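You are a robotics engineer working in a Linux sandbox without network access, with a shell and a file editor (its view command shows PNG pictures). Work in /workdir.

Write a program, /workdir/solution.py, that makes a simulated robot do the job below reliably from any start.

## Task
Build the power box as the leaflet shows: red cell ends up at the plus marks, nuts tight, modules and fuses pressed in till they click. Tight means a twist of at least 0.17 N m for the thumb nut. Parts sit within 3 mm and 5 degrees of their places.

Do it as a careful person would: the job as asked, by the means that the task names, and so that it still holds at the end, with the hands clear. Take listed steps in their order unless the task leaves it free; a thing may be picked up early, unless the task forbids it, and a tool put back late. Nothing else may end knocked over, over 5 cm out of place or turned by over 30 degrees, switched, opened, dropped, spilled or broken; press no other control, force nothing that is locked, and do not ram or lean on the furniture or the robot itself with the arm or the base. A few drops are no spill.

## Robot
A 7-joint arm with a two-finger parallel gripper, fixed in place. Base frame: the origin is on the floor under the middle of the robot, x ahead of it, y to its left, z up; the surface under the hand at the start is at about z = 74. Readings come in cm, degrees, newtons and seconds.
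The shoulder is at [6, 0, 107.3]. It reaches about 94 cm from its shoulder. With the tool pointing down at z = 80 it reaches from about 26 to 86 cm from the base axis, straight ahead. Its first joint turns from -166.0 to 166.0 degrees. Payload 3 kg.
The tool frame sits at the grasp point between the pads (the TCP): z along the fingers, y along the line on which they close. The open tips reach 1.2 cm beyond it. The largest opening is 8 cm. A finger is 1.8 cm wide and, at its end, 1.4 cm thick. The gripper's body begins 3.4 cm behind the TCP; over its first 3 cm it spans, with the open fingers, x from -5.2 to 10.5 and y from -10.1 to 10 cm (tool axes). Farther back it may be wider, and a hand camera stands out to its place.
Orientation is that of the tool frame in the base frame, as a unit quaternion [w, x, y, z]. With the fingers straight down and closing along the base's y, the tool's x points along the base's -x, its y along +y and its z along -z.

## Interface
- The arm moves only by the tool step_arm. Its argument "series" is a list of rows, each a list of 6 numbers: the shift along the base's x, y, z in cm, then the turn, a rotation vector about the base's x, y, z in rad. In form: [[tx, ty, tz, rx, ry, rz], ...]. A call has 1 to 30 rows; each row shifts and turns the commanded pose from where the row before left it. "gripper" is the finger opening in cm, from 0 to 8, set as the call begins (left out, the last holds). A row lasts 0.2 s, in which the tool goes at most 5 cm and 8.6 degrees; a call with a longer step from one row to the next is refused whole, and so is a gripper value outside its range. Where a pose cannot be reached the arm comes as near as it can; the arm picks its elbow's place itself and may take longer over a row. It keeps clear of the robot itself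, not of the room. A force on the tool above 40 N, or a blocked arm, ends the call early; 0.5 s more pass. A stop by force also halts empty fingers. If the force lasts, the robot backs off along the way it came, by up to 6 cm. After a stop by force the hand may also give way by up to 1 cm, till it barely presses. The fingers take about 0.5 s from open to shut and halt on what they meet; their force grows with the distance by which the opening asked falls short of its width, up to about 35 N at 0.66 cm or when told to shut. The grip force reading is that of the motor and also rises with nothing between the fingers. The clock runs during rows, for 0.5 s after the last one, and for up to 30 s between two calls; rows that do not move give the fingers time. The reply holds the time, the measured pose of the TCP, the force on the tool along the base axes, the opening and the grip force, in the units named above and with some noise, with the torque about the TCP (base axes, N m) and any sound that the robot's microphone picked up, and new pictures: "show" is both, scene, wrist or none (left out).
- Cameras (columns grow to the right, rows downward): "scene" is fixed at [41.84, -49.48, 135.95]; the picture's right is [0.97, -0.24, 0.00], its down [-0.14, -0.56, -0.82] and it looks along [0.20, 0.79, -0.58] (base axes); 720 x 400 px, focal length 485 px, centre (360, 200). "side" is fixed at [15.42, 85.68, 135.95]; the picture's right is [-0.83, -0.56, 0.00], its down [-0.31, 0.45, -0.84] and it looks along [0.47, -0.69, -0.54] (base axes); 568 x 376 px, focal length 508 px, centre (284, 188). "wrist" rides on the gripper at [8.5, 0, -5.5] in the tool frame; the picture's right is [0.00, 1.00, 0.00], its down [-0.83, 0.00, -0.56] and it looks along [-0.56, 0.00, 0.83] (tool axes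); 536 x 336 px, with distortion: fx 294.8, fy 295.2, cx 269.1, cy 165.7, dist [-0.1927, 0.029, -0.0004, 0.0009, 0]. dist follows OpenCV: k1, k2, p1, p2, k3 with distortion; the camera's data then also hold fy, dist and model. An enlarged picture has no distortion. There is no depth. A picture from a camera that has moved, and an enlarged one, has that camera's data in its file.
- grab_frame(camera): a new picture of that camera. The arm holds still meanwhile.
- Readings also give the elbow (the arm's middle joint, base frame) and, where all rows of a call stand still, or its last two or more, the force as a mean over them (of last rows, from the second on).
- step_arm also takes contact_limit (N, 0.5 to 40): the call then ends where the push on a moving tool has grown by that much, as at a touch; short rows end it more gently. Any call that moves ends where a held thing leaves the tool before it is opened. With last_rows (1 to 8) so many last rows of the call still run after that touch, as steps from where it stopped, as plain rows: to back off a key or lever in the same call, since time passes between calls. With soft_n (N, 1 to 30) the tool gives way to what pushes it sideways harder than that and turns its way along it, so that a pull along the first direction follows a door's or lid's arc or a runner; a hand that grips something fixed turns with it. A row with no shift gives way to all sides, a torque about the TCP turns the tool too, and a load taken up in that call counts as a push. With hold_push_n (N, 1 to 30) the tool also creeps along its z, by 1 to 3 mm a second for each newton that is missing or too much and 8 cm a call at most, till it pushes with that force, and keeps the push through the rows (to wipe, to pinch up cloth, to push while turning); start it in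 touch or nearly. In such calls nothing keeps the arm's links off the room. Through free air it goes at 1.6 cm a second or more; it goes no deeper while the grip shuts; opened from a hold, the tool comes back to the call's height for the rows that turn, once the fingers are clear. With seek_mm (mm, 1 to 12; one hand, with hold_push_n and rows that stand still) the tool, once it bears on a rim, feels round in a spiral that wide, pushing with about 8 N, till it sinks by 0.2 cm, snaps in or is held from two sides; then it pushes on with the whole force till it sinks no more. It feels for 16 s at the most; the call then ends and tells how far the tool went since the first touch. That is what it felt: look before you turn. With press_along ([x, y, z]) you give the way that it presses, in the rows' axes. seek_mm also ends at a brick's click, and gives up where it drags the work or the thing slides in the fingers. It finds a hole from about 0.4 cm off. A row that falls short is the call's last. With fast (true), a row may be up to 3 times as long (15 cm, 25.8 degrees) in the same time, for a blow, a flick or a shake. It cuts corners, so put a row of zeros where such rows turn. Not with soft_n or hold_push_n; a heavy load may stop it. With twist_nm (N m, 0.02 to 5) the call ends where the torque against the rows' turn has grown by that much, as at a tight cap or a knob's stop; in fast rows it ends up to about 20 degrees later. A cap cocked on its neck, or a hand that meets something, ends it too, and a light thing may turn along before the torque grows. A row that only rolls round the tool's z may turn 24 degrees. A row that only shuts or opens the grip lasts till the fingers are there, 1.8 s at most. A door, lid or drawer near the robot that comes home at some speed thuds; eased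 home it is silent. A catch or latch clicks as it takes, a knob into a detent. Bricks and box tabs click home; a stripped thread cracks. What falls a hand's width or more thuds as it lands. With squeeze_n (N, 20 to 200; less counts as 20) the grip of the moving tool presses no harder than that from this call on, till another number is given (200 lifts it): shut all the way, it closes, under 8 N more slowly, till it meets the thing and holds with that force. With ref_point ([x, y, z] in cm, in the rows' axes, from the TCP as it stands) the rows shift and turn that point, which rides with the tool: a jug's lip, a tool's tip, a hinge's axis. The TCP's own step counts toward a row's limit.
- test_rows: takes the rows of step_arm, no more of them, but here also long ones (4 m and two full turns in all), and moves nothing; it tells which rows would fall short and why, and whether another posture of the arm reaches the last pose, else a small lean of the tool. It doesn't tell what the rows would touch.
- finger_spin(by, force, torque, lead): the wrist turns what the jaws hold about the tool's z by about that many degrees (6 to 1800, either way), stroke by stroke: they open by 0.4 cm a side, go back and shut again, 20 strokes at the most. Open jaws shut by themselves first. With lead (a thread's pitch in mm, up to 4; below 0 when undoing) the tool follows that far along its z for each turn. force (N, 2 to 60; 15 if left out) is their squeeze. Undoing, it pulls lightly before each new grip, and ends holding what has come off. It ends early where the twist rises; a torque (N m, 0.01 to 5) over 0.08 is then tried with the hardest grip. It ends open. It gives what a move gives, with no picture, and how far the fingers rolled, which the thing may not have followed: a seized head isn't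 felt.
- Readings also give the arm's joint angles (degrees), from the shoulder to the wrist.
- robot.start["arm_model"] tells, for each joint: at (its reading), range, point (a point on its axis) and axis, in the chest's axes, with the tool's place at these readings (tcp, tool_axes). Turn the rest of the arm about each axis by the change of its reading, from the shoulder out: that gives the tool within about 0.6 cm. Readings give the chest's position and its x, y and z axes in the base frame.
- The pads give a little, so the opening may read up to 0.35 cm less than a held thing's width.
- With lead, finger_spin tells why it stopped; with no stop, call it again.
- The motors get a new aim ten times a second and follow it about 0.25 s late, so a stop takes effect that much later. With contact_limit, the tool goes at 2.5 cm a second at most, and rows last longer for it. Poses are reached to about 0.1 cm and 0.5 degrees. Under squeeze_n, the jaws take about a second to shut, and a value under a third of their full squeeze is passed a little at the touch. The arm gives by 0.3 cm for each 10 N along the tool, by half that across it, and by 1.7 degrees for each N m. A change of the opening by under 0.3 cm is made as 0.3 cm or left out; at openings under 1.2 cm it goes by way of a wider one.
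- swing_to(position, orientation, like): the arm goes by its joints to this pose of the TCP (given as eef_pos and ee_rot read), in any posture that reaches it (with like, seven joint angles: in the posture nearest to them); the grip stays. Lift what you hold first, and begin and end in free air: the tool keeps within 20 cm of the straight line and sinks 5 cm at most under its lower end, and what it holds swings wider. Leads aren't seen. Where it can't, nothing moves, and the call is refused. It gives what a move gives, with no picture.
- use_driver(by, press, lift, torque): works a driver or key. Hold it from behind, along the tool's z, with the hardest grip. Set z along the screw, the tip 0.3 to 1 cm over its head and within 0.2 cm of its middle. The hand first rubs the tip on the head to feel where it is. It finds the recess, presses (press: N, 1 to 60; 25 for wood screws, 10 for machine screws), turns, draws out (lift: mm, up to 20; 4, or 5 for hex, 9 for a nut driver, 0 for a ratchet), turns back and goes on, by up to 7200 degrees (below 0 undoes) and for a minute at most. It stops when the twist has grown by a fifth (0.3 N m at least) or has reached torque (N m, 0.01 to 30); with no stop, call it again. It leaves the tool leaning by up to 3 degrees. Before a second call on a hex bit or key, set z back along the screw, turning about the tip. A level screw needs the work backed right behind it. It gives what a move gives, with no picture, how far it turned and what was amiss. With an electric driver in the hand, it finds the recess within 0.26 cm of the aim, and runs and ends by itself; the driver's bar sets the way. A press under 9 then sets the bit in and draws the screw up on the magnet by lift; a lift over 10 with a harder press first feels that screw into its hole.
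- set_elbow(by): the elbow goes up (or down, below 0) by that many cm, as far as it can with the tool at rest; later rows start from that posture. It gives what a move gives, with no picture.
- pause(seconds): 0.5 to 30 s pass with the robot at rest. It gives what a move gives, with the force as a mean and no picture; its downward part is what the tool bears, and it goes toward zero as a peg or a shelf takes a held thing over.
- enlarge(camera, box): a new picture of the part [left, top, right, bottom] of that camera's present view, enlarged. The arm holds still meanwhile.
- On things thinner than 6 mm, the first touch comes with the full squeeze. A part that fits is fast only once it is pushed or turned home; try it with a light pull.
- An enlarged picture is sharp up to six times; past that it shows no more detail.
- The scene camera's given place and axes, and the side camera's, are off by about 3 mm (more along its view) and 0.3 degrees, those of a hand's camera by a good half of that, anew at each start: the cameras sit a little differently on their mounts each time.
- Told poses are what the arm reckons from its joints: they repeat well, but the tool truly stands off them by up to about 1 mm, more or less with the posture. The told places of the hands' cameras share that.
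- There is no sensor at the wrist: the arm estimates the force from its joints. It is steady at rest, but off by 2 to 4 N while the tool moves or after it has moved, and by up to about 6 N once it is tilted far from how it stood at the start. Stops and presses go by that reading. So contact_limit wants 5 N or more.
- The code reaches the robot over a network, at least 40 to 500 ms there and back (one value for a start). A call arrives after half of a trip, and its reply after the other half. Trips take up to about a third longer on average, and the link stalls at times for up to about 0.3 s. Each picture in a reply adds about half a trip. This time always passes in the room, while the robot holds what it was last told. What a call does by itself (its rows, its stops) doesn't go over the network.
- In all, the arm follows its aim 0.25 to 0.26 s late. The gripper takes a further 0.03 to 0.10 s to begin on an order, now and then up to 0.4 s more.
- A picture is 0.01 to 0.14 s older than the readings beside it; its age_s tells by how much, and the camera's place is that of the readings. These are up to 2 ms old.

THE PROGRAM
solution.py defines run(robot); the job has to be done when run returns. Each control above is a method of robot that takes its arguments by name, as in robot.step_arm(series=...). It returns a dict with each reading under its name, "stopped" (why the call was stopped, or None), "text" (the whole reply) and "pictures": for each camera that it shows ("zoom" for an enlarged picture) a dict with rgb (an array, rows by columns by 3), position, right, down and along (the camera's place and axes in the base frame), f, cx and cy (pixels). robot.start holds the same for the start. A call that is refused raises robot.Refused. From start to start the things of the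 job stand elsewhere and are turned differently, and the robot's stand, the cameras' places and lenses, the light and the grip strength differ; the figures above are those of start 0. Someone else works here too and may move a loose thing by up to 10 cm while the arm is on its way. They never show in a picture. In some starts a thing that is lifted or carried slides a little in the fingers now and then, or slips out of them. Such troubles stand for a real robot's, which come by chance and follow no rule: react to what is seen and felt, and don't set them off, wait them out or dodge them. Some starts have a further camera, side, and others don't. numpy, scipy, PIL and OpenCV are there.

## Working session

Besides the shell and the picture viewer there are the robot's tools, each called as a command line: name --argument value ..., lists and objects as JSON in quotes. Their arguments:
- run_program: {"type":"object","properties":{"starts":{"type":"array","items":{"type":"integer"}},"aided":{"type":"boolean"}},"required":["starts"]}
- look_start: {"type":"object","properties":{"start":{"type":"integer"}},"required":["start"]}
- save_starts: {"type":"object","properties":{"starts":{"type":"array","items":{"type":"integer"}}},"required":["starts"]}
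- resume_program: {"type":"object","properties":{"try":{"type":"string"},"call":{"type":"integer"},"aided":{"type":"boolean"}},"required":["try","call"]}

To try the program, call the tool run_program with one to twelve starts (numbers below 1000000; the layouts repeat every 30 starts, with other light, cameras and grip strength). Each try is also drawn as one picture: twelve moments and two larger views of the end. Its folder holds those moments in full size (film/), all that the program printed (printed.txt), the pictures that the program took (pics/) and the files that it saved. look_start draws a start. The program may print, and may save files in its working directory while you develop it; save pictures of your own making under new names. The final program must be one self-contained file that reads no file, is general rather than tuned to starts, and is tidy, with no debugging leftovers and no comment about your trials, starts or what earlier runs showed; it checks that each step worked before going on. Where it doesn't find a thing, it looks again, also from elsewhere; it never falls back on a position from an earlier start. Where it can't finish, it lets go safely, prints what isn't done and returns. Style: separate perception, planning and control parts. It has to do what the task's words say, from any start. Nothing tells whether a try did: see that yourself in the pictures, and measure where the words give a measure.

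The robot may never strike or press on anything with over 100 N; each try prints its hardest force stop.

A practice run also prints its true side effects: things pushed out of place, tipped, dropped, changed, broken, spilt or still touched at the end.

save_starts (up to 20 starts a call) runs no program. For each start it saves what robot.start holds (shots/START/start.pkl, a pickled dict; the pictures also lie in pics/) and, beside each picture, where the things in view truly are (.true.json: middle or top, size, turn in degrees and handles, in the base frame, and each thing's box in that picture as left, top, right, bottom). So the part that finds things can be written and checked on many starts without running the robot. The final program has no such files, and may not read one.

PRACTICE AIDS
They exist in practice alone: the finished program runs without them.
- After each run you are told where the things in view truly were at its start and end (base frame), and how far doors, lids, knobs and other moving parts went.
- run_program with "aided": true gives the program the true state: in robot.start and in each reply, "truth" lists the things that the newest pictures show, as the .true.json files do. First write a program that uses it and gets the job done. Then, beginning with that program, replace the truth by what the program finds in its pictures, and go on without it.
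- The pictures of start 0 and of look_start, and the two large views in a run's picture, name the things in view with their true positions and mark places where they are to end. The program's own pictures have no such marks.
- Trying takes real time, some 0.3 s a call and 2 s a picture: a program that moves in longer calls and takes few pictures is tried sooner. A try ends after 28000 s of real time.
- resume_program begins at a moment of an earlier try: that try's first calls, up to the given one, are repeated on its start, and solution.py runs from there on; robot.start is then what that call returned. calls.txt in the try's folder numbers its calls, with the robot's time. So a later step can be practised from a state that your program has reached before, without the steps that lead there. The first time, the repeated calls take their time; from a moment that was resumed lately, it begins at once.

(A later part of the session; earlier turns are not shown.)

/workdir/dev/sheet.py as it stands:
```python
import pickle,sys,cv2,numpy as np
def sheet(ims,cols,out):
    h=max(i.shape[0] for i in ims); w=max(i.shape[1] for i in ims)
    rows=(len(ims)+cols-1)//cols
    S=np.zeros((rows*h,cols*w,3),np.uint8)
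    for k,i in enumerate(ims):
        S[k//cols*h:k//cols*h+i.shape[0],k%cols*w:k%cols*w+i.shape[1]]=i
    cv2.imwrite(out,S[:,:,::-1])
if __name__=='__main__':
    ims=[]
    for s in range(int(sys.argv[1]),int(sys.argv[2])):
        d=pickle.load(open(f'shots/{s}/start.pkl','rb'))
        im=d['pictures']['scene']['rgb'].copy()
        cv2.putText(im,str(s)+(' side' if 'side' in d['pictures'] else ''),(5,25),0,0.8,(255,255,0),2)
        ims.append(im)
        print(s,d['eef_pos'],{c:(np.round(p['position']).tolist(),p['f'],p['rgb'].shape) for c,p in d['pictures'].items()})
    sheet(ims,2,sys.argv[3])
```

```bash
cd /workdir; cat src/80_hand.py src/90_job.py; cat dev/x_log.py dev/brief.sh dev/build.sh
```

```text
# ======================================================================================
# Control: handling the parts
# ======================================================================================

NUT_TORQUE = 0.35                # N m; twice what counts as tight
MOST_PUSH = 34.0                 # N


class Hand:
    """Picks parts up, sets them down, and fits them into the case."""

    def __init__(self, arm, planner, scene, lookout):
        self.arm, self.planner, self.scene, self.lookout = arm, planner, scene, lookout
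        self.width, self.rest = 0.0, None

    def approach(self, part, tool, joints, gap):
        """Hovers over a part and checks its pose; returns the tool's pose corrected to it."""
        planned = part.pose
        self.lookout.travel(self.planner.hover(tool, gap, Room(self.scene, part)), joints, gap)
        self.scene.update(self.arm.picture_of(part.surroundings(1.7)))
        goal = part.pose @ inverse(planned) @ tool
        far, wide = apart(tool, goal)
        if part not in self.scene.parts or far > 0.7 or wide > 10.0:
            raise Trouble(f"the {part.kind.name} is not where it was")
        return goal

    def pick(self, part, transfer):
        arm, scene, grasp = self.arm, self.scene, transfer.grasp
        goal = self.approach(part, grasp.tool, transfer.joints, grasp.opening)
        if not (arm.lower(raised(goal, 2.5), 1.0, 10, 0.5) and arm.lower(goal, 0.5, 8, 0.25)):
            raise Trouble(f"the fingers met something beside the {part.kind.name}")
        arm.grip(0.0)
        if not -0.5 < arm.gap - grasp.width < 0.2:
            arm.grip(grasp.opening)
            scene.forget(part)
            raise Trouble(f"the fingers did not close on the {part.kind.name} as they should")
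        self.width, self.rest = arm.gap, part.kind.resting(part.pose)
        scene.held, scene.hold = part, grasp.hold @ shift(*difference(goal, arm.tool)[:3] @ goal[:3, :3] * (1, 0, 1))

    def check_grip(self):
        """Keeps the held part's pose up to date, or gives the part up for lost."""
        scene, part = self.scene, self.scene.held
        if "left the tool" in self.arm.text or self.arm.gap < self.width - 0.45:
            scene.forget(part)
            scene.vanished.append(np.r_[self.arm.tool[:2, 3], scene.table + 2.0])
            scene.held = None
            raise Trouble(f"the {part.kind.name} slipped out of the fingers")
        scene.track(self.arm.tool)

    def carry(self, path):
        level = max(p[2, 3] for p in path)
        across = max(i for i, p in enumerate(path) if p[2, 3] > level - 0.01) + 1
        done = self.arm.follow(path[:across])
        self.check_grip()
        if done and level > path[-1][2, 3] + 0.05:
            self.arm.lower(path[-1], 1.0, 12, 0.4)
            self.check_grip()
        if apart(self.arm.tool, path[-1])[0] > 0.8:
            raise Trouble(f"the {self.scene.held.kind.name} was stopped on its way")

    def measure_hold(self, also=()):
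        """Sees how the part sits in the fingers. Returns the picture, which holds the other points too;
        or None if the part has slid too far to be sure of it."""
        scene, part = self.scene, self.scene.held
        view = self.arm.picture_of(np.vstack([part.surroundings(1.25), *also]))
        where, support = held_pose(view, part.kind, part.pose, self.arm.tool, scene.bodies(view, part))
        if support < 0.55:
            return None
        part.pose, scene.hold = where, inverse(where) @ self.arm.tool
        return view

    def release(self):
        self.arm.grip(self.arm.gap + 0.7)
        self.scene.held = None

    def set_down(self, target):
        """Sets the held part on the table. One that may be left leaning has to be found again."""
        arm, part = self.arm, self.scene.held
        sure = self.measure_hold() is not None
        goal = target @ self.scene.hold
        goal = raised(goal, table_lift(goal, self.scene.table - 0.1))
        if sure:
            arm.move(raised(goal, 0.9))
        touched = arm.lower(raised(goal, -0.4), 0.12, 5, 0.75)
        self.check_grip()
        if sure and not touched:
            raise Trouble(f"the {part.kind.name} met something above the table")
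        self.release()
        part.pose, part.sharpness = target, 0.0
        if not sure or all(abs(target[2, 2] - rest[2, 2]) > 0.01 for rest in part.kind.rests):
            self.scene.forget(part)
        arm.move(raised(arm.tool, 3.0), 1.0)

    def put_aside(self, strategy, first):
        """Looks round with the part in the hand, and sets it down on a free spot as it lay before."""
        arm, scene = self.arm, self.scene
        self.check_grip()
        scene.case.sharpness = 0.0
        self.lookout.look_at(scene.case.middle, 38.0, first)
        self.check_grip()
        if not scene.of(CASE):
            self.lookout.find_case()
        transfer = strategy.to_free_spot(Grasp(arm.tool, scene.hold, self.width, self.width, joints=arm.joints), self.rest)
        self.carry(transfer.path)
        self.set_down(transfer.target)

    def let_go(self):
        """Lowers the held part onto whatever is under it and opens the fingers."""
        self.arm.lower(raised(self.arm.tool, self.scene.table - self.arm.tool[2, 3]), 0.5, 6, 0.3)
        self.scene.forget(self.scene.held)
        self.release()

    def drag(self, part, drag):
        """Slides a part over the table under the shut finger tips."""
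        arm = self.arm
        goal = self.approach(part, drag.tool, drag.joints, 0.0)
        arm.lower(raised(goal, 0.7), 1.0, 8, 0.3)
        arm.lower(raised(goal, -0.4), 0.12, 5, 0.75)
        if abs(arm.tool[2, 3] - goal[2, 3]) > 0.35:
            raise Trouble(f"the finger tips did not find the top of the {part.kind.name}")
        arm.move(shift(*drag.step) @ arm.tool, 0.5, hold_push_n=6, press_along=[0, 0, -1])
        part.pose, part.sharpness = shift(*drag.step) @ part.pose, 0.0
        arm.move(raised(arm.tool, 3.0), 1.0)

    def pull_case(self, drag):
        """Takes the case by a post and slides it over the table."""
        arm, scene = self.arm, self.scene
        if not arm.lower(self.approach(scene.case, drag.tool, drag.joints, 3.0), 1.0, 8, 0.3):
            raise Trouble("the fingers met something beside the post")
        arm.grip(0.0)
        start = arm.tool
        if 0.3 < arm.gap < 0.9:
            arm.move(shift(*drag.step) @ start, 0.3)
        arm.grip(3.0)
        scene.place_case(shift(*0.85 * difference(start, arm.tool)[:2]) @ scene.case.pose)
        scene.case.sharpness = 0.0
        self.lookout.look_at(scene.case.middle, 36.0)

    def ease_in(self, goal, seat):
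        """Lowers the held part into its seat, feeling for the way in where it catches."""
        arm, slack = self.arm, 0.3
        limit = 5 if seat.kind is NUT else 10
        arm.follow(between(raised(goal, arm.tool[2, 3] - goal[2, 3] - 0.1), raised(goal, -0.15), 0.25, 7.0), contact_limit=limit)
        for feel in (False, True, False, True):
            self.check_grip()
            if arm.tool[2, 3] < goal[2, 3] + slack:
                break
            if feel:
                arm.steps([STILL] * 3, hold_push_n=8, seek_mm=4, press_along=[0, 0, -1])
            else:
                arm.move(raised(arm.tool, goal[2, 3] - 0.15 - arm.tool[2, 3]), 0.25, contact_limit=limit + 2)
        self.check_grip()
        return arm.tool[2, 3] < goal[2, 3] + slack and np.linalg.norm(difference(goal, arm.tool)[:2]) < 0.65

    def insert(self, seat, local):
        """Brings the held part from above its seat to a pose in the case's frame."""
        arm, scene = self.arm, self.scene
        for _ in range(2):
            around = apply(scene.case.pose, [(local[0, 3] + x, local[1, 3] + y, DECK) for x in (-4, 4) for y in (-4, 4)])
            view = self.measure_hold([around])
            if view is None:
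                raise Trouble(f"{seat.name} has slid in the fingers")
            if not scene.refit_case(view):
                raise Trouble("the case is not where it was")
            goal = scene.case.pose @ local @ scene.hold
            if self.ease_in(goal, seat):
                return
            arm.move(raised(arm.tool, goal[2, 3] + seat.rise - arm.tool[2, 3]), 0.5)
            self.check_grip()
        raise Trouble(f"{seat.name} does not go in")

    def inspect(self, part, seat, place):
        """How far a part stands proud of its place in the case's frame, and how far it is turned."""
        arm, scene = self.arm, self.scene
        arm.move(raised(arm.tool, max(0.0, part.middle[2] + 6.5 - arm.tool[2, 3])))
        around = apply(scene.case.pose, [(place[0, 3] + x, place[1, 3] + y, DECK) for x in (-3, 3) for y in (-3, 3)])
        view = arm.picture_of(np.vstack([part.surroundings(1.4), around]))
        scene.refit_case(view)
        heights = [0.0, *np.arange(seat.proud or 0.7, seat.proud + seat.rise - 1.1, 0.7)]
        where, support = seated_pose(view, part.kind, scene.case.pose @ place, heights, scene.bodies(view, part))
        LOG.append(('seated', (where, support)))
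        if support < 0.4:
            scene.forget(part)
            raise Trouble(f"{seat.name} is not in its place")
        scene.build_in(part, inverse(scene.case.pose) @ where)
        error = difference(scene.case.pose @ place, where)
        return error[2], abs(np.degrees(error[5]))

    def press(self, part, place, most):
        """Presses a part down with the shut finger tips; returns how far it then stands proud."""
        arm, kind = self.arm, part.kind
        top = apply(self.scene.case.pose @ place, kind.corners)
        top = np.r_[(top.min(0) + top.max(0))[:2] / 2, top[:, 2].max()]
        touch = self.planner.touch(top, Room(self.scene, part))
        if touch is None:
            raise Trouble(f"the hand cannot press on the {kind.name}")
        self.lookout.travel(raised(touch.tool, 2.2), touch.joints, 0.0)
        idle, clicks = arm.force, arm.clicks
        arm.move(raised(touch.tool, -0.4), 0.15, contact_limit=6)
        for _ in range(24):
            push, proud = arm.force - idle, arm.tool[2, 3] - touch.tool[2, 3]
            if push[2] > most or proud < -0.5 or proud < 0.15 and push[2] > (12.0 if arm.clicks > clicks else min(most, 28.0)):
                break
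            arm.steps([np.r_[0.008 * push[:2], -0.22, 0, 0, 0]])
        proud = arm.tool[2, 3] - touch.tool[2, 3]
        LOG.append(('pressed', (proud, push, arm.clicks - clicks)))
        arm.move(raised(arm.tool, 4.5))
        return proud

    def screw_down(self, part, seat, place, holding):
        """Spins a nut down its post till it is tight, and takes a new hold of it where that is needed."""
        arm = self.arm
        for _ in range(3):
            tight = holding and arm.spin(NUT_TORQUE)
            proud = self.inspect(part, seat, place)[0]
            if tight and proud < 0.35:
                return
            arm.grip(4.2)
            hold = pose(apply(part.pose, NUT_HEIGHT * Z / 2), aimed(yaw_of(arm.tool))[:3, :3]) @ shift(z=-0.6)
            holding = arm.move(raised(hold, 3.0)) and arm.lower(hold, 0.5, 8, 0.25)
        raise Trouble(f"{seat.name} does not run down its post")

    def push_home(self, part, seat, place):
        """Makes sure that a part which has been let go is home, and presses it there if need be."""
        proud, turned = (seat.proud, 0.0) if part.kind in FUSES else self.inspect(part, seat, place)
        if turned > 3.5:
            raise Trouble(f"{seat.name} is turned by {turned:.0f} degrees")
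        if part.kind in [USB, LAMP] + FUSES:
            if not any(abs(self.press(part, place, MOST_PUSH)) < 0.25 for _ in range(2)):
                raise Trouble(f"{seat.name} does not click home")
        elif proud > 0.3 and abs(self.press(part, place, 15.0)) > 0.3:
            raise Trouble(f"{seat.name} does not go down")

    def deliver(self, seat, transfer, local):
        """Takes the held part into its seat. Says whether it is still held; one that slips out there may have dropped in."""
        scene, part = self.scene, self.scene.held
        try:
            self.carry(transfer.path)
            self.insert(seat, local)
        except Trouble as trouble:
            if scene.held or np.linalg.norm(difference(self.arm.tool, transfer.path[-1])[:2]) > 1.0:
                raise
            print("setback:", trouble)
            scene.parts.append(part)
            return False
        return True

    def fit(self, part, seat, transfer):
        """Picks a part up, fits it into its seat, and makes sure that it is home."""
        scene = self.scene
        local = inverse(scene.case.pose) @ transfer.target
        place = raised(local, -seat.proud)
        self.pick(part, transfer)
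        holding = self.deliver(seat, transfer, local)
        scene.held = None
        scene.build_in(part, place)
        try:
            if part.kind is NUT:
                self.screw_down(part, seat, place, holding)
            else:
                self.release()
                self.push_home(part, seat, place)
        except Trouble:
            part.seat = None
            raise
        scene.build_in(part, place)


# ======================================================================================
# The job
# ======================================================================================

TABLE_HEIGHT = 74.0              # roughly; the calibration refines it


class Job:
    """Works through the leaflet's steps; after a setback it looks again and goes on."""

    def __init__(self, robot):
        self.troubles = (Trouble, robot.Refused)
        self.arm, self.scene = Arm(robot), Scene(TABLE_HEIGHT)
        self.planner = Planner(self.arm.kinematics)
        self.strategy, self.lookout = Strategy(self.planner, self.scene), Lookout(self.arm, self.planner, self.scene)
        self.hand = Hand(self.arm, self.planner, self.scene, self.lookout)
        self.steps = build_steps(WELLS)

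    def choose(self, seats, setbacks):
        """A loose part and an empty seat for it: the easiest pair, or another one after a setback."""
        pairs = [(part, seat) for seat in seats for part in self.scene.loose(seat.kind)]
        if not pairs:
            raise Trouble("a part is nowhere to be seen")
        pairs.sort(key=lambda pair: (quarter_turns(pair[0].pose, pair[1].rest), np.linalg.norm(pair[0].middle - self.scene.case.middle)))
        pairs = [pair for pair in pairs if quarter_turns(pair[0].pose, pair[1].rest) < 2] or pairs
        return pairs[setbacks // 2 % len(pairs)]

    def make_move(self, seats, setbacks):
        """Moves one part: into its seat, or a step nearer to it."""
        self.planner.variety = min(0.7 * (setbacks // 2), 3.0)
        self.lookout.search([seat.kind for seat in seats])
        part, seat = self.choose(seats, setbacks)
        part = self.lookout.examine(part, setbacks)
        if part is None or not self.scene.of(CASE):
            raise Trouble(f"{seat.name} is not where it was")
        part, move, home = self.strategy.next_move(part, seat)
        if home:
            self.hand.fit(part, seat, move)
            seats.remove(seat)
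            print("in place:", seat.name)
        elif part is self.scene.case:
            self.hand.pull_case(move)
        elif isinstance(move, Drag):
            self.hand.drag(part, move)
        else:
            self.hand.pick(part, move)
            self.hand.carry(move.path)
            self.hand.set_down(move.target)

    def recover(self):
        """Empties the hand and takes it up."""
        for attempt in range(6):
            try:
                if self.scene.held and attempt < 4:
                    self.hand.put_aside(self.strategy, attempt)
                elif self.scene.held:
                    self.hand.let_go()
                return self.lookout.rise()
            except self.troubles as trouble:
                print("setback:", trouble)

    def take_step(self, seats):
        setbacks = 0
        for _ in range(10 + 8 * len(seats)):
            if not seats:
                break
            empty = len(seats)
            try:
                self.make_move(seats, setbacks)
            except self.troubles as trouble:
                print("setback:", trouble)
                setbacks += 1
                self.recover()
            setbacks *= len(seats) == empty
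        if seats:
            raise Trouble("gave up on " + seats[0].name)

    def build(self):
        self.lookout.find_case()
        self.steps = build_steps(self.lookout.calibrate())
        for seats in self.steps:
            self.take_step(seats)


def run(robot):
    job = Job(robot)
    try:
        job.build()
    except job.troubles as trouble:
        print("stopping:", trouble)
    job.recover()
    left = [seat.name for seats in job.steps for seat in seats]
    print("not done: " + ", ".join(left) if left else "the power box is built")


# ---- dev only: logging against the truth ----
import pickle, time, os, traceback, builtins
KN={'power box case':CASE,'battery cell':CELL,'copper link':LINK,'clamp plate':PLATE,'thumb nut':NUT,'usb module':USB,'lamp module':LAMP,'fuse holder':HOLDER,**{f.name:f for f in FUSES}}
class D: truth=[]; pics=[]; job=None; calls=0; t0=time.time(); last={}; time=0
def f2(v,n=2): return np.round(np.array(v,float),n).tolist()
def say(*a): print(f'[{D.calls} {D.time:.0f}s]',*a)
def true_of(kind,mid):
    T=[t for t in D.truth if KN.get(t['name']) is kind]
    return min(T,key=lambda t:np.linalg.norm(t['centre']-mid)) if T else None
def err(kind,where,axes=np.eye(3)):
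    mid=apply(where,kind.middle); t=true_of(kind,mid)
    if not t: return ''
    dy=wrapped(t['yaw']-heading(where[:3,0])) if kind.period and abs(where[2,2])>.9 else 0
    if kind.period==180: dy=wrapped(2*dy)/2
    return f"true-est {f2((t['centre']-mid)@axes)} tilt {t['tilt']}/{angle_between(where[:3,2],Z):.0f} dyaw {dy:.0f}"
def wrap(cls,name,before=None,after=None):
    f=getattr(cls,name)
    def g(self,*a,**k):
        LOG.clear()
        if before: before(self,*a,**k)
        r=f(self,*a,**k)
        if after: after(self,r,*a,**k)
        return r
    setattr(cls,name,g)
def snap(view,tag,parts=None):
    sc=D.job.scene; im=np.clip(view.rgb*1.3,0,255).astype(np.uint8)
    for part in parts or sc.parts:
        p=expected_edges(view,part.kind.solids,part.pose,sc.bodies(view,part),6.0)[0]
        for q in view.project(apply(part.pose,p)): cv2.circle(im,tuple((q*16).round().astype(int)),8,(255,0,255),-1,cv2.LINE_AA,4)
    cv2.imwrite(f'v{D.calls:04d}_{tag}.jpg',im[:,:,::-1],[1,88])
def a_update(sc,r,view,doubted=None):
    pickle.dump(dict(pic=D.pics[-1],before=D.bstate,doubted=D.before.index(doubted) if doubted else None,held=D.before.index(sc.held) if sc.held else None),open(f'upd{D.calls:04d}.pkl','wb'))
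    new=[p for p in sc.parts if p not in D.before]; gone=[p for p in D.before if p not in sc.parts]
    if (new or gone) and not (doubted and len(new)==len(gone)==1 and apart(new[0].pose,gone[0].pose)[0]<.3 and new[0].kind is gone[0].kind):
        say(' scene +',[(p.kind.name,f2(p.middle,0)) for p in new],'-',[(p.kind.name,f2(p.middle,0)) for p in gone]); snap(view,'scene')
        for l in sc.log:
            if any(l[0].endswith(p.kind.name) for p in gone): say('      ',l[0],f2(l[1][:3,3],1),round(l[1][2,2]),f2(l[2:]))
    D.view=view
wrap(Scene,'update',lambda sc,*a,**k:(setattr(D,'before',list(sc.parts)),setattr(D,'bstate',dict(parts=[(p.kind.name,p.pose,p.seat,p.sharpness) for p in sc.parts],table=sc.table,foot=[],gain=D.job.arm.gain,mount=D.job.arm.mounting))),a_update)
wrap(Lookout,'calibrate',None,lambda s,r:say('calibrated',r,'table',round(s.scene.table,2),f2(difference(np.eye(4),s.arm.mounting)*(1,1,1,57,57,57)),'sup',round(LOG[-1][1][1],2),err(CASE,s.scene.case.pose)))
def a_next(s,r,part,seat):
    q,m,home=r
    if isinstance(m,Drag): say('PLAN drag',q.kind.name,f2(q.middle,1),f2(m.step,1),'pitch',round(pitch_of(m.tool)))
    else: say('PLAN',q.kind.name,f2(q.middle,1),'HOME' if home else f'stage {f2(m.target[:2,3],0)}',f'yaw {yaw_of(m.grasp.tool):.0f}>{yaw_of(m.path[-1]):.0f} pitch {pitch_of(m.grasp.tool):.0f}>{pitch_of(m.path[-1]):.0f} w {m.grasp.width} open {m.grasp.opening} level {max(p[2,3] for p in m.path)-74:.0f}',err(q.kind,q.pose))
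wrap(Strategy,'next_move',None,a_next)
wrap(Hand,'approach',None,lambda s,r,part,tool,*a:say(' hover corr',f2(apart(r,tool)),[f2(l[3:6]) for l in s.scene.log if l[0]=='confirm '+part.kind.name],err(part.kind,part.pose)))
wrap(Hand,'pick',None,lambda s,r,*a:say(' gap',s.arm.gap,f2(s.arm.force,1)))
def a_hold(s,view,*a):
    ax=s.arm.tool[:3,:3]; say(' hold: nominal',err(s.scene.held.kind,D.exp,ax))
    for tag,(w,sup) in LOG:
        d=difference(D.exp,w); say('   ',tag,f2((apply(w,s.scene.held.kind.middle)-apply(D.exp,s.scene.held.kind.middle))@ax),f2(np.degrees(d[3:]@ax),1),'sup',round(sup,2),err(s.scene.held.kind,w,ax))
    view=view or View(D.pics[-1][0],s.arm.gap,s.arm.gain,s.arm.mounting)
    snap(view,'hold',[s.scene.held,s.scene.case]); pickle.dump((D.pics[-1],D.exp,s.scene.held.kind.name,s.arm.tool,s.arm.gain,s.arm.mounting,[(p.kind.name,p.pose) for p in s.scene.parts if p is not s.scene.held]),open(f'hold{D.calls:04d}.pkl','wb'))
wrap(Hand,'measure_hold',lambda s,*a:setattr(D,'exp',s.scene.held.pose),a_hold)
wrap(Scene,'refit_case',lambda s,v:setattr(D,'c0',s.case.pose),lambda s,r,v:(say('   case',f2(difference(D.c0,LOG[-1][1][0])[[0,1,5]]*(1,1,57)),'sup',round(LOG[-1][1][1],2),err(CASE,s.case.pose)),setattr(D,'view',v)))
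wrap(Hand,'ease_in',lambda s,*a:setattr(D,'c1',D.calls),lambda s,r,goal,seat:say(' ease_in',r,'calls',D.calls-D.c1,f2(difference(goal,s.arm.tool)[:3]),f2(s.arm.force,1)))
wrap(Hand,'inspect',None,lambda s,r,part,*a:(say(' inspect',f2(r),'sup',round(LOG[-1][1][1],2),err(part.kind,part.pose)),snap(D.view,'seated',[part,s.scene.case])))
wrap(Hand,'release',lambda s:say(' release: tool-goal',f2(difference(D.target@s.scene.hold,s.arm.tool)*(1,1,1,57,57,57)),f2(s.arm.force,1)) if D.target is not None else None)
D.target=None
wrap(Hand,'set_down',lambda s,t:setattr(D,'target',t),lambda s,r,t:setattr(D,'target',None))
wrap(Hand,'press',None,lambda s,r,*a:say(' press',round(r,2),f2(LOG[-1][1][1],1),'clicks',LOG[-1][1][2]))
wrap(Arm,'spin',None,lambda s,r,*a:say(' spin',r,[l for l in s.text.splitlines() if l.startswith(('fingers r','stopped','heard'))],f2(s.tool[:3,3]),f2(s.force,1)))
def b_move(job,seats,setbacks):
    sc=job.scene
    pickle.dump(dict(parts=[(p.kind.name,p.pose,p.seat,p.sharpness) for p in sc.parts],table=sc.table,foot=sc.footprints,van=sc.vanished,gain=job.arm.gain,mount=job.arm.mounting,
        left=[[(s.name,s.place) for s in st] for st in job.steps],plus=D.plus,calls=D.calls),open(f'state{D.calls:04d}.pkl','wb'))
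wrap(Job,'make_move',b_move)
_bs=build_steps
def build_steps(p): D.plus=p; return _bs(p)
_init=Job.__init__
def init(self,robot): D.job=self; _init(self,robot)
Job.__init__=init
_run=run
def instrument(robot):
    for name in ('step_arm','swing_to','enlarge','finger_spin','pause','set_elbow'):
        def g(_f=getattr(robot,name),_n=name,**kw):
            D.calls+=1; r=_f(**kw); D.time=r.get('time',D.time)
            if _n=='enlarge':
                D.truth=r.get('truth') or []; D.pics=[(r['pictures']['zoom'],D.job.arm.gap,D.truth)]
            else:
                for l in r['text'].splitlines():
                    if l.startswith(('heard','fingers r')) or l.startswith('stopped') and 'as much as was asked' not in l and _n!='finger_spin': say('   !',l[:150])
            return r
        setattr(robot,name,g)
def run(robot):
    instrument(robot); t=time.process_time()
    if RESUME:
        st=pickle.load(open(RESUME,'rb')); s0=pickle.load(open('/workdir/shots/0/start.pkl','rb'))
        s0.update({k:v for k,v in robot.start.items() if k!='pictures'}); robot.start=s0; D.calls=st['calls']
        def build(job):
            sc=job.scene; sc.table,sc.footprints,sc.vanished=st['table'],st['foot'],st['van']; job.arm.gain,job.arm.mounting=st['gain'],st['mount']
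            for n,w,seat,sh in st['parts']:
                p=sc.case if n=='case' else Part([k for k in KINDS if k.name==n][0],w); p.pose,p.seat,p.sharpness=w,seat,sh; sc.parts.append(p)
            job.steps=[[s for s in a if any(n==s.name and np.allclose(w,s.place) for n,w in b)] for a,b in zip(build_steps(st['plus']),st['left'])]
            if 'experiment' in globals(): return experiment(job)
            for seats in job.steps: job.take_step(seats)
        Job.build=build
    try: _run(robot)
    except Exception: print(traceback.format_exc())
    say('END real',round(time.time()-D.t0),'cpu',round(time.process_time()-t))
RESUME=None
#!/bin/bash
# brief.sh run: the unusual lines of a run's log
awk '/setback|stopping|not done|Traceback|Error|END|calibrated|PLAN drag|! stopped|thud|crack|ease_in False|spin True/ || (/scene \+/ && !/\- \[\]/) || /ease_in True calls [3-9]/ {print substr($0,1,190)}' /workdir/runs/$1/printed.txt
#!/bin/bash
# build.sh [extra files]: src/*.py (+ extras) -> solution.py
cd /workdir; cat src/*.py "$@" > solution.py; python3 -c "import ast;ast.parse(open('solution.py').read())"
```

```bash
cd /workdir; for s in 1 2 5 7; do echo "=== $s"; dev/brief.sh 031_start$s; done
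```

```text
=== 1
[11 15s] calibrated [(-8.6, 2.3), (-3.0, -2.3)] table 74.01 [-0.09, -0.06, -0.18, 0.06, -0.12, -0.2] sup 0.86 
[168 337s] PLAN drag case [75.9, 17.3, 79.8] [-4.5, -0.4, 0.0] pitch 0
[206 426s]    ! stopped in row 3: it sank and bears again, or is held from two sides; the commanded pose is now the measured one
[206 426s]  ease_in True calls 3 [0.03, -0.13, 0.01] [1.8, -1.0, -0.2]
[212 433s]  scene + [] - [('yellow fuse', [70.0, -7.0, 76.0])]
[242 641s]  spin True ['fingers rolled: 454.0', 'stopped: the twist at the wrist rose to the torque asked for'] [70.41, 25.52, 86.21] [0.2, -0.3, -1.2]
[261 814s]  spin True ['fingers rolled: 335.0', 'stopped: the twist at the wrist rose to the torque asked for'] [71.37, 19.97, 86.33] [0.4, -1.1, -1.1]
setback: the fingers did not close on the orange fuse as they should
setback: the green fuse is not where it was
[448 1117s]  scene + [('green fuse', [60.0, -14.0, 74.0])] - [('green fuse', [61.0, -14.0, 74.0])]
setback: the green fuse is not where it was
[490 1202s]  scene + [('green fuse', [58.0, -14.0, 74.0])] - [('green fuse', [58.0, -14.0, 76.0])]
[493 1211s]  scene + [('green fuse', [58.0, -14.0, 75.0])] - [('thumb nut', [58.0, -14.0, 75.0]), ('green fuse', [58.0, -14.0, 74.0])]
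setback: the green fuse is not where it was
[496 1218s]  scene + [('green fuse', [58.0, -14.0, 76.0])] - [('green fuse', [58.0, -14.0, 75.0])]
[520 1256s] END real 1372 cpu 88
=== 2
[11 20s] calibrated [(-8.6, 2.3), (-3.0, -2.3)] table 74.08 [-0.05, -0.17, 0.01, -0.06, -0.17, 0.07] sup 0.88 true-est [-0.03, 0.0, -0.06] tilt 0/0 dyaw -0
[19 40s]  scene + [('fuse holder', [63.0, -18.0, 75.0]), ('clamp plate', [48.0, 3.0, 75.0]), ('yellow fuse', [55.0, -16.0, 75.0])] - [('fuse holder', [64.0, -18.0, 75.0])]
[121 278s]  scene + [('copper link', [43.0, 17.0, 75.0])] - [('copper link', [47.0, 20.0, 75.0])]
setback: the copper link is not where it was
[146 337s]    ! heard: thud
[146 337s]    ! stopped in row 11: the held thing left the tool; the commanded pose is now the measured one
setback: the copper link slipped out of the fingers
[194 601s]  spin True ['fingers rolled: 400.0', 'stopped: the twist at the wrist rose to the torque asked for'] [66.21, 14.07, 86.51] [0.9, 0.4, -0.9]
[213 805s]  spin True ['fingers rolled: 2.0', 'stopped: the twist at the wrist rose to the torque asked for'] [66.08, 8.48, 86.58] [0.8, -1.0, -1.8]
[351 1083s]  scene + [('yellow fuse', [50.0, -13.0, 75.0])] - [('yellow fuse', [52.0, -16.0, 76.0])]
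[359 1104s]    ! stopped in row 7: the held thing left the tool; the commanded pose is now the measured one
setback: the yellow fuse slipped out of the fingers
[421 1237s]  scene + [('green fuse', [53.0, -34.0, 75.0])] - [('green fuse', [54.0, -32.0, 76.0])]
[461 1324s] END real 1405 cpu 52
=== 5
[11 16s] calibrated [(-8.6, 2.3), (-3.0, -2.3)] table 74.08 [-0.12, 0.08, -0.38, -0.1, 0.1, -0.05] sup 0.86 true-est [0.02, -0.02, -0.06] tilt 0/0 dyaw 0
[17 27s]  scene + [('cell', [50.0, 40.0, 76.0]), ('thumb nut', [56.0, 32.0, 75.0]), ('thumb nut', [50.0, 30.0, 75.0]), ('copper link', [58.0, 43.0, 75.0])] - [('orange fuse', [57.0, 41.0, 75
[21 35s]  scene + [('yellow fuse', [61.0, -6.0, 76.0])] - [('yellow fuse', [60.0, -6.0, 76.0])]
[212 623s]  spin True ['fingers rolled: 118.0', 'stopped: the twist at the wrist rose to the torque asked for'] [67.13, 27.96, 86.38] [1.2, -0.1, -0.2]
[230 795s]  spin True ['fingers rolled: 314.0', 'stopped: the twist at the wrist rose to the torque asked for'] [66.89, 22.31, 86.68] [1.3, -0.8, 0.9]
[295 897s]  scene + [('yellow fuse', [60.0, -6.0, 76.0])] - [('yellow fuse', [61.0, -7.0, 76.0])]
[412 1118s]  scene + [('green fuse', [69.0, -1.0, 75.0])] - [('green fuse', [70.0, -4.0, 76.0])]
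[469 1227s] END real 1269 cpu 45
=== 7
[11 15s] calibrated [(-8.6, 2.3), (-3.0, -2.3)] table 74.02 [-0.01, -0.08, -0.07, -0.25, -0.11, 0.1] sup 0.88 true-est [-0.08, 0.19, 0.0] tilt 0/0 dyaw 0
[157 300s]    ! stopped in row 3: it sank and bears again, or is held from two sides; the commanded pose is now the measured one
[157 300s]  ease_in True calls 3 [0.03, 0.09, -0.06] [-1.0, 0.3, 0.4]
setback: a thumb nut is not in its place
[198 385s]  scene + [('thumb nut', [49.0, 16.0, 75.0])] - [('thumb nut', [49.0, 16.0, 75.0])]
[229 616s]  spin True ['fingers rolled: 411.0', 'stopped: the twist at the wrist rose to the torque asked for'] [67.0, 26.24, 87.14] [0.0, 0.5, -0.4]
[251 654s]  scene + [('thumb nut', [50.0, 18.0, 75.0])] - [('yellow fuse', [70.0, -6.0, 76.0])]
[268 838s]  spin True ['fingers rolled: 343.0', 'stopped: the twist at the wrist rose to the torque asked for'] [68.49, 20.82, 86.8] [0.3, 1.8, 0.2]
setback: the yellow fuse has slid in the fingers
[380 1024s]  scene + [] - [('orange fuse', [30.0, 17.0, 76.0])]
setback: the orange fuse is not where it was
[481 1198s] END real 1283 cpu 66
```

```bash
cd /workdir; grep -n "" runs/031_start1/printed.txt | awk -F: '$1>0' | sed -n '/orange fuse/,$p' | cut -c1-220 | tail -130
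```

```text
142:[261 814s]    ! fingers rolled: 335.0
143:[261 814s]  spin True ['fingers rolled: 335.0', 'stopped: the twist at the wrist rose to the torque asked for'] [71.37, 19.97, 86.33] [0.4, -1.1, -1.1]
144:[263 815s]    case [-0.15, 0.01, -0.04] sup 0.95 true-est [0.12, -0.02, 0.02] tilt 0/0 dyaw -0
145:[263 815s]  inspect [-0.06, 0.0] sup 0.99 true-est [0.14, 0.02, 0.01] tilt 0/0 dyaw 0
146:in place: a thumb nut
147:[266 818s] PLAN lamp module [83.9, -6.9, 76.0] HOME yaw -45>-35 pitch -0>0 w 3.6 open 5.6 level 9 true-est [0.07, -0.02, -0.01] tilt 0/0 dyaw 0
148:[269 825s]  hover corr [0.05, 0.0] [[0.93, 1.0, 1.0]] true-est [0.07, -0.07, -0.01] tilt 0/0 dyaw 0
149:[272 830s]  gap 3.48 [0.1, 0.7, -0.8]
150:[274 833s]  hold: nominal true-est [-0.05, 0.0, 0.07] tilt 0/0 dyaw 0
151:[274 833s]     tight [0.02, 0.02, 0.01] [0.2, 0.2, -0.0] sup 0.92 true-est [-0.07, -0.02, 0.05] tilt 0/0 dyaw 0
152:[274 833s]    case [0.07, 0.02, 0.01] sup 1.0 true-est [0.06, -0.04, 0.02] tilt 0/0 dyaw -0
153:[275 836s]  ease_in True calls 1 [0.03, 0.02, 0.06] [-2.2, 1.3, 5.4]
154:[278 839s]    case [0.07, -0.01, -0.12] sup 0.99 true-est [-0.01, -0.03, 0.02] tilt 0/0 dyaw -0
155:[278 839s]  inspect [1.23, 0.0] sup 0.88 true-est [0.03, -0.01, 0.01] tilt 0/0 dyaw 0
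156:[291 858s]    ! heard: snap
157:[292 859s]  press 0.05 [0.8, -0.1, 12.7] clicks 1
158:in place: the lamp module
159:[296 862s] PLAN usb module [88.4, -12.9, 76.0] HOME yaw -238>-20 pitch -18>-18 w 3.6 open 5.6 level 10 true-est [0.12, -0.05, -0.01] tilt 0/0 dyaw 0
160:[299 872s]  hover corr [0.1, 0.05] [[0.57, 1.0, 1.0]] true-est [0.03, -0.01, -0.01] tilt 0/0 dyaw 0
161:[302 878s]  gap 3.48 [-0.5, -0.6, -0.3]
162:[305 884s]  hold: nominal true-est [-0.1, -0.04, -0.01] tilt 0/0 dyaw -0
163:[305 884s]     tight [-0.0, 0.01, 0.01] [0.1, 0.1, 0.2] sup 0.84 true-est [-0.1, -0.05, -0.02] tilt 0/0 dyaw -0
164:[305 884s]     slid [-0.02, 0.01, 0.02] [0.0, 0.1, 0.2] sup 0.83 true-est [-0.09, -0.05, -0.03] tilt 0/0 dyaw 0
165:[305 884s]    case [-0.07, 0.01, 0.13] sup 1.0 true-est [0.06, -0.04, 0.02] tilt 0/0 dyaw -0
166:[306 888s]  ease_in True calls 1 [0.01, -0.0, 0.08] [-2.9, -1.5, 5.3]
167:[309 890s]    case [0.0, -0.01, -0.08] sup 0.97 true-est [0.06, -0.02, 0.02] tilt 0/0 dyaw -0
168:[309 890s]  inspect [1.18, 0.26] sup 0.95 true-est [0.04, -0.03, 0.06] tilt 0/0 dyaw -0
169:[322 908s]    ! heard: snap
170:[323 908s]  press 0.05 [-3.9, -0.5, 14.4] clicks 1
171:in place: the usb module
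172:[327 912s] PLAN yellow fuse [70.2, -7.0, 76.1] HOME yaw -264>-260 pitch 12>12 w 2.9 open 4.9 level 9 true-est [0.11, -0.06, -0.01] tilt 0/0 dyaw 1
173:[330 920s]  hover corr [0.08, 0.23] [[1.0, 0.88, 1.0]] true-est [0.04, -0.05, -0.01] tilt 0/0 dyaw 1
174:[333 926s]  gap 2.83 [0.3, -0.4, -0.5]
175:[335 929s]  hold: nominal true-est [0.03, -0.05, 0.01] tilt 0/0 dyaw -0
176:[335 929s]     tight [0.06, -0.02, 0.02] [-0.0, 0.3, 0.0] sup 0.68 true-est [-0.04, -0.04, -0.01] tilt 0/0 dyaw -0
177:[335 929s]     slid [0.01, -0.01, 0.07] [0.0, 0.9, -0.0] sup 0.68 true-est [0.02, -0.04, -0.05] tilt 0/1 dyaw -0
178:[335 929s]    case [0.06, -0.06, -0.02] sup 0.99 true-est [0.0, 0.04, 0.02] tilt 0/0 dyaw -0
179:[336 931s]  ease_in True calls 1 [-0.0, 0.0, 0.06] [-1.5, 1.2, 4.3]
180:[347 950s]    ! heard: snap
181:[348 951s]  press 0.01 [-2.9, -1.3, 13.2] clicks 1
182:in place: the yellow fuse
183:[352 954s] PLAN orange fuse [82.0, -0.3, 74.5] stage [62.0, 0.0] yaw -43>17 pitch -12>-12 w 2.9 open 4.9 level 4 true-est [0.04, -0.05, -0.06] tilt 90/90 dyaw 0
184:[355 963s]  hover corr [0.02, 0.07] [[0.96, 1.0, 1.0]] true-est [0.02, -0.07, -0.06] tilt 90/90 dyaw 0
185:setback: the fingers did not close on the orange fuse as they should
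186:[362 972s]  scene + [('orange fuse', [82.0, -9.0, 74.0])] - []
187:[365 975s] PLAN orange fuse [82.5, -9.4, 74.5] stage [61.0, -9.0] yaw 50>50 pitch -0>0 w 3.4 open 5.4 level 4 true-est [0.08, -0.03, -0.06] tilt 90/90 dyaw 0
188:[368 983s]  hover corr [0.01, 0.01] [[0.95, 1.0, 1.0]] true-est [0.07, -0.04, -0.06] tilt 90/90 dyaw 0
189:[371 988s]  gap 3.31 [0.1, -1.0, -0.2]
190:[374 992s]  hold: nominal true-est [0.06, -0.02, 0.04] tilt 90/90 dyaw 0
191:[374 992s]     tight [0.05, 0.03, 0.03] [0.0, -0.0, -0.1] sup 0.98 true-est [0.01, -0.06, 0.01] tilt 90/90 dyaw 0
192:[376 996s]  release: tool-goal [0.05, 0.03, -0.02, 0.02, 0.23, -0.03] [0.5, -0.4, -0.3]
193:[382 1001s] PLAN orange fuse [60.1, -8.0, 74.5] stage [60.0, -8.0] yaw -40>-60 pitch 30>-60 w 2.9 open 4.9 level 5 true-est [0.03, -0.01, -0.06] tilt 90/90 dyaw 0
194:[385 1011s]  hover corr [0.1, 0.19] [[0.89, 1.0, 1.0]] true-est [0.09, -0.09, -0.06] tilt 90/90 dyaw 0
195:[388 1016s]  gap 2.81 [1.2, -0.6, 0.1]
196:[390 1020s]  hold: nominal true-est [-0.11, -0.02, 0.07] tilt 1/0 dyaw -1
197:[390 1020s]     tight [0.05, -0.01, 0.02] [-0.1, 0.6, 0.2] sup 0.88 true-est [-0.16, -0.01, 0.05] tilt 1/1 dyaw -0
198:[392 1023s]  release: tool-goal [0.01, 0.05, 0.11, 0.04, -0.22, -0.0] [-0.9, -0.3, 0.3]
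199:[398 1030s] PLAN orange fuse [60.0, -8.0, 75.7] HOME yaw -240>-260 pitch -0>0 w 2.9 open 4.9 level 9 true-est [-0.0, 0.01, -0.01] tilt 0/0 dyaw -0
200:[401 1038s]  hover corr [0.03, 0.32] [[0.91, 1.0, 1.0]] true-est [-0.03, 0.01, -0.01] tilt 0/0 dyaw 0
201:[404 1043s]  gap 2.81 [0.0, -0.1, -0.3]
202:[406 1046s]  hold: nominal true-est [-0.02, -0.04, 0.02] tilt 1/1 dyaw 1
203:[406 1046s]     tight [-0.03, 0.02, 0.05] [-0.0, -0.7, 0.1] sup 0.76 true-est [0.0, -0.07, -0.03] tilt 1/1 dyaw 1
204:[406 1046s]     slid [-0.08, 0.02, 0.1] [-0.0, -0.2, 0.0] sup 0.73 true-est [0.06, -0.07, -0.08] tilt 1/1 dyaw 1
205:[406 1046s]    case [0.12, -0.18, -0.09] sup 0.83 true-est [-0.01, 0.01, 0.02] tilt 0/0 dyaw -0
206:[407 1048s]  ease_in True calls 1 [-0.02, 0.02, 0.02] [-1.6, -0.5, 3.2]
207:[419 1067s]    ! heard: snap
208:[420 1068s]  press 0.0 [-0.9, 0.7, 18.0] clicks 1
209:in place: the orange fuse
210:[424 1071s] PLAN green fuse [81.2, -18.8, 74.5] stage [58.0, -14.0] yaw -244>86 pitch -0>0 w 3.4 open 5.4 level 3 true-est [0.02, -0.08, -0.06] tilt 90/90 dyaw 0
211:[427 1082s]  hover corr [0.09, 0.04] [[0.96, 1.0, 1.0]] true-est [-0.03, -0.0, -0.06] tilt 90/90 dyaw 0
212:[430 1087s]  gap 3.31 [-0.3, 0.6, 0.3]
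213:[433 1090s]  hold: nominal true-est [-0.12, -0.05, 0.02] tilt 90/90 dyaw 0
214:[433 1090s]     tight [-0.1, 0.0, 0.06] [0.1, -0.3, 0.1] sup 0.98 true-est [-0.02, -0.05, -0.04] tilt 90/90 dyaw 0
215:[435 1094s]  release: tool-goal [0.09, 0.02, -0.06, -0.16, -0.3, -0.01] [-0.4, -0.7, 0.2]
216:[441 1100s] PLAN green fuse [60.0, -13.9, 74.5] stage [58.0, -14.0] yaw -184>-255 pitch 30>-60 w 2.9 open 4.9 level 5 true-est [0.08, -0.06, -0.06] tilt 90/90 dyaw 0
217:setback: the green fuse is not where it was
218:[448 1117s]  scene + [('green fuse', [60.0, -14.0, 74.0])] - [('green fuse', [61.0, -14.0, 74.0])]
219:[448 1117s]        green fuse [58.4, -13.9, 74.5] 0 [6.4, 0.88, 1.0, 0.81, 0.31, -0.0]
220:[448 1117s]        green fuse [58.4, -13.9, 74.5] 0 [6.33, 0.87, 1.0, 0.95, 0.31, -0.0]
221:[448 1117s]        confirm green fuse [58.4, -13.9, 74.5] 0 [0.0, 0.77, 1.0, 0.95, 0.0, 0.0]
222:[448 1117s] PLAN green fuse [60.1, -14.0, 74.5] stage [58.0, -14.0] yaw -184>-255 pitch 30>-60 w 2.9 open 4.9 level 5 true-est [-0.0, -0.03, -0.06] tilt 90/90 dyaw 0
223:setback: the green fuse is not where it was
224:[455 1134s] PLAN green fuse [60.0, -14.0, 74.5] stage [57.0, -13.0] yaw 87>57 pitch -0>0 w 3.4 open 5.4 level 3 true-est [0.08, -0.05, -0.06] tilt 90/90 dyaw 0
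225:[458 1145s]  hover corr [0.06, 0.32] [[0.93, 1.0, 1.0]] true-est [0.04, -0.0, -0.06] tilt 90/90 dyaw 0
226:[461 1150s]  gap 3.31 [-0.2, -1.3, -0.3]
227:[464 1152s]  hold: nominal true-est [-0.02, 0.05, -0.01] tilt 90/90 dyaw 0
228:[464 1152s]     tight [-0.01, 0.02, 0.06] [0.0, 0.2, 0.3] sup 0.96 true-est [-0.01, 0.03, -0.07] tilt 90/90 dyaw 0
229:[466 1156s]  release: tool-goal [0.08, -0.01, -0.02, -0.17, 0.34, 0.17] [0.1, 0.3, -0.2]
230:[472 1163s] PLAN green fuse [58.0, -14.0, 74.5] stage [58.0, -14.0] yaw -213>-255 pitch 30>-60 w 2.9 open 4.9 level 5 true-est [0.08, -0.0, -0.06] tilt 90/90 dyaw 0
231:[475 1175s]  hover corr [0.11, 0.11] [[0.54, 1.0, 1.0]] true-est [-0.03, 0.02, -0.06] tilt 90/90 dyaw 0
232:[478 1180s]  gap 2.81 [-0.1, 0.0, 0.4]
233:[480 1184s]  hold: nominal true-est [-0.08, -0.01, 0.02] tilt 1/0 dyaw -0
234:[480 1184s]     tight [-0.03, -0.01, 0.03] [-0.2, -0.1, 0.2] sup 0.54 true-est [-0.06, 0.0, -0.01] tilt 1/0 dyaw -0
235:[480 1184s]     slid [-0.06, -0.01, 0.13] [-0.2, 2.0, 0.2] sup 1.0 true-est [-0.02, 0.0, -0.11] tilt 1/2 dyaw -0
236:[482 1188s]  release: tool-goal [-0.04, 0.02, -0.06, 0.08, 0.29, -0.1] [0.2, -0.5, 1.2]
237:[489 1202s]  scene + [('thumb nut', [58.0, -14.0, 75.0])] - []
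238:[490 1202s]  scene + [('green fuse', [58.0, -14.0, 74.0])] - [('green fuse', [58.0, -14.0, 76.0])]
239:[490 1202s]        green fuse [57.9, -12.3, 74.5] 0 [4.91, 0.87, 0.78, 0.57, 0.0, -0.0]
240:[490 1202s]        green fuse [57.9, -12.3, 74.5] 0 [4.6, 0.79, 0.82, 0.54, 0.0, -0.0]
241:[490 1202s]        green fuse [60.2, -13.7, 74.5] 0 [3.97, 0.93, 0.6, 0.44, 0.1, 0.0]
242:[490 1202s]        confirm green fuse [57.9, -12.3, 74.5] 0 [0.0, 0.8, 0.79, 0.57, 0.0, 0.0]
243:[490 1202s] PLAN green fuse [58.3, -14.0, 74.5] stage [58.0, -4.0] yaw -75>-45 pitch -48>42 w 2.9 open 4.9 level 5 true-est [-0.44, 0.08, 1.24] tilt 0/90 dyaw 0
244:[493 1211s]  scene + [('green fuse', [58.0, -14.0, 75.0])] - [('thumb nut', [58.0, -14.0, 75.0]), ('green fuse', [58.0, -14.0, 74.0])]
245:[493 1211s]        confirm thumb nut [57.8, -14.3, 74.0] 1 [0.0, -0.05, 0.76, 0.21, 0.0, 0.0]
246:[493 1211s]        confirm green fuse [57.8, -12.6, 74.5] 0 [0.0, -0.78, 1.0, 0.28, 0.0, 0.0]
247:[493 1211s]        green fuse [56.0, -14.2, 75.5] 0 [1.49, 0.47, 1.0, 0.75, 0.1, 0.01]
248:[493 1211s]        thumb nut [58.3, -14.3, 74.0] 1 [0.85, 0.28, 0.61, 0.02, 0.0, 0.0]
249:setback: the green fuse is not where it was
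250:[496 1218s]  scene + [('green fuse', [58.0, -14.0, 76.0])] - [('green fuse', [58.0, -14.0, 75.0])]
251:[496 1218s]        confirm green fuse [56.1, -14.0, 75.5] 0 [0.0, 0.59, 1.0, 0.45, 0.0, 0.0]
252:[496 1218s]        green fuse [57.9, -13.1, 77.4] -1 [5.66, 0.96, 1.0, 0.69, -0.03, 0.01]
253:[496 1218s]        green fuse [58.0, -13.8, 74.0] 1 [4.9, 0.84, 1.0, 0.96, 0.24, 0.0]
254:[496 1218s]        green fuse [57.9, -13.1, 77.4] -1 [5.57, 0.94, 1.0, 0.69, -0.03, 0.01]
255:[496 1218s]        green fuse [57.9, -13.1, 77.4] -1 [5.52, 0.93, 1.0, 0.69, -0.05, 0.01]
256:[496 1218s]        green fuse [58.0, -13.8, 74.0] 1 [4.67, 0.8, 1.0, 0.96, 0.24, 0.0]
257:[496 1218s]        green fuse [58.0, -13.8, 74.0] 1 [4.65, 0.79, 1.0, 0.96, 0.24, 0.0]
258:[496 1218s]        green fuse [58.0, -14.9, 74.5] 0 [4.62, 0.66, 1.0, 0.46, 0.02, -0.0]
259:[497 1218s] PLAN green fuse [57.9, -13.8, 75.7] HOME yaw -255>-260 pitch -0>0 w 2.9 open 4.9 level 10 true-est [-0.04, -0.07, -0.01] tilt 0/0 dyaw 0
260:[500 1224s]  hover corr [0.04, 0.01] [[0.81, 1.0, 1.0]] true-est [-0.01, -0.04, -0.01] tilt 0/0 dyaw 0
261:[503 1230s]  gap 2.81 [-0.9, -0.3, 0.4]
262:[506 1234s]  hold: nominal true-est [-0.02, -0.03, -0.01] tilt 1/0 dyaw -0
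263:[506 1234s]     tight [-0.0, 0.0, 0.03] [-0.1, -0.2, -0.0] sup 0.82 true-est [-0.02, -0.04, -0.04] tilt 1/1 dyaw -0
264:[506 1234s]     slid [-0.04, 0.0, 0.06] [-0.1, 0.4, 0.0] sup 0.8 true-est [0.02, -0.03, -0.07] tilt 1/0 dyaw -0
265:[506 1234s]    case [0.02, 0.03, -0.12] sup 0.97 true-est [-0.03, -0.02, 0.02] tilt 0/0 dyaw -0
266:[507 1237s]  ease_in True calls 1 [-0.0, -0.01, 0.04] [-2.2, -1.0, 3.4]
267:[518 1254s]    ! heard: snap
268:[519 1255s]  press 0.0 [-2.4, -1.3, 13.8] clicks 1
269:in place: the green fuse
270:the power box is built
271:[520 1256s] END real 1372 cpu 88
```

```bash
cd /workdir; ls runs/031_start1 | grep -E "04[3-9]" ; cat dev/lib.py; cat dev/sh.py; cat dev/ed.py
```

```text
hold0433.pkl
hold0464.pkl
hold0480.pkl
state0437.pkl
state0445.pkl
state0452.pkl
state0468.pkl
state0484.pkl
state0494.pkl
upd0044.pkl
upd0440.pkl
upd0441.pkl
upd0444.pkl
upd0447.pkl
upd0448.pkl
upd0451.pkl
upd0454.pkl
upd0455.pkl
upd0458.pkl
upd0471.pkl
upd0472.pkl
upd0475.pkl
upd0489.pkl
upd0490.pkl
upd0493.pkl
upd0496.pkl
upd0497.pkl
v0433_hold.jpg
v0448_scene.jpg
v0464_hold.jpg
v0480_hold.jpg
v0489_scene.jpg
v0490_scene.jpg
v0493_scene.jpg
v0496_scene.jpg
import glob,sys,pickle,time
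sys.path.insert(0,'/workdir/dev')
for f in sorted(glob.glob('/workdir/src/*.py')): exec(compile(open(f).read(),f,'exec'))
from sheet import sheet
PAL=np.array([(128,128,128),(0,0,0),(255,0,0),(255,128,0),(255,255,0),(0,200,0),(0,80,255),(255,255,255)],np.uint8)
def overlay(im,view,solids,where,col=(255,0,255),others=()):
    p,_,_,_=expected_edges(view,solids,where,others,3.0)
    for q in view.project(apply(where,p)): cv2.circle(im,tuple((q*16).round().astype(int)),8,col,-1,cv2.LINE_AA,4)
    return im
def show(view,k=1.3): return np.clip(view.rgb*k,0,255).astype(np.uint8).copy()
import json
from PIL import Image
KBY={k.name:k for k in KINDS}
def zoom_at(run,call):
    """the picture returned by a call of a full (not resumed) run"""
    calls=[l.split() for l in open(f'/workdir/runs/{run}/calls.txt')]
    en=[int(c[0]) for c in calls if 'enlarge' in c]
    f=sorted(glob.glob(f'/workdir/runs/{run}/pics/*_zoom.json'),key=lambda p:int(p.split('/')[-1].split('_')[0]))[en.index(call)]
    p=json.load(open(f)); p['rgb']=np.array(Image.open(f[:-5]+'.png').convert('RGB')); return p
def scene_from(st):
    sc=Scene(st['table']); sc.footprints=list(st['foot']); sc.log=[]
    for n,w,seat,sh in st['parts']:
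        p=sc.case if n=='case' else Part(KBY[n],w); p.pose,p.seat,p.sharpness=w,seat,sh; sc.parts.append(p)
    return sc
import sys,cv2,numpy as np
# usage: sh.py out cols scale files...
out,cols,sc=sys.argv[1],int(sys.argv[2]),float(sys.argv[3])
ims=[]
for f in sys.argv[4:]:
    i=cv2.imread(f); i=cv2.resize(i,None,fx=sc,fy=sc,interpolation=cv2.INTER_CUBIC if sc>1 else cv2.INTER_AREA)
    cv2.putText(i,f.split('/')[-1][:-4],(3,14),0,0.5,(0,255,255),1); ims.append(i)
h=max(i.shape[0] for i in ims); w=max(i.shape[1] for i in ims)
rows=(len(ims)+cols-1)//cols
S=np.zeros((rows*h,cols*w,3),np.uint8)
for k,i in enumerate(ims): S[k//cols*h:k//cols*h+i.shape[0],k%cols*w:k%cols*w+i.shape[1]]=i
cv2.imwrite(out,S)
def rep(f,a,b,n=1):
    s=open('/workdir/'+f).read()
    assert s.count(a)>=1,(f,a)
    assert n==0 or s.count(a)==n,(f,a,s.count(a))
    open('/workdir/'+f,'w').write(s.replace(a,b))
```

```bash
cd /workdir; r=runs/031_start1; python3 dev/sh.py view/a.png 3 0.8 $r/v0448_scene.jpg $r/v0480_hold.jpg $r/v0489_scene.jpg $r/v0490_scene.jpg $r/v0493_scene.jpg $r/v0496_scene.jpg
```

```text
(no output)
```

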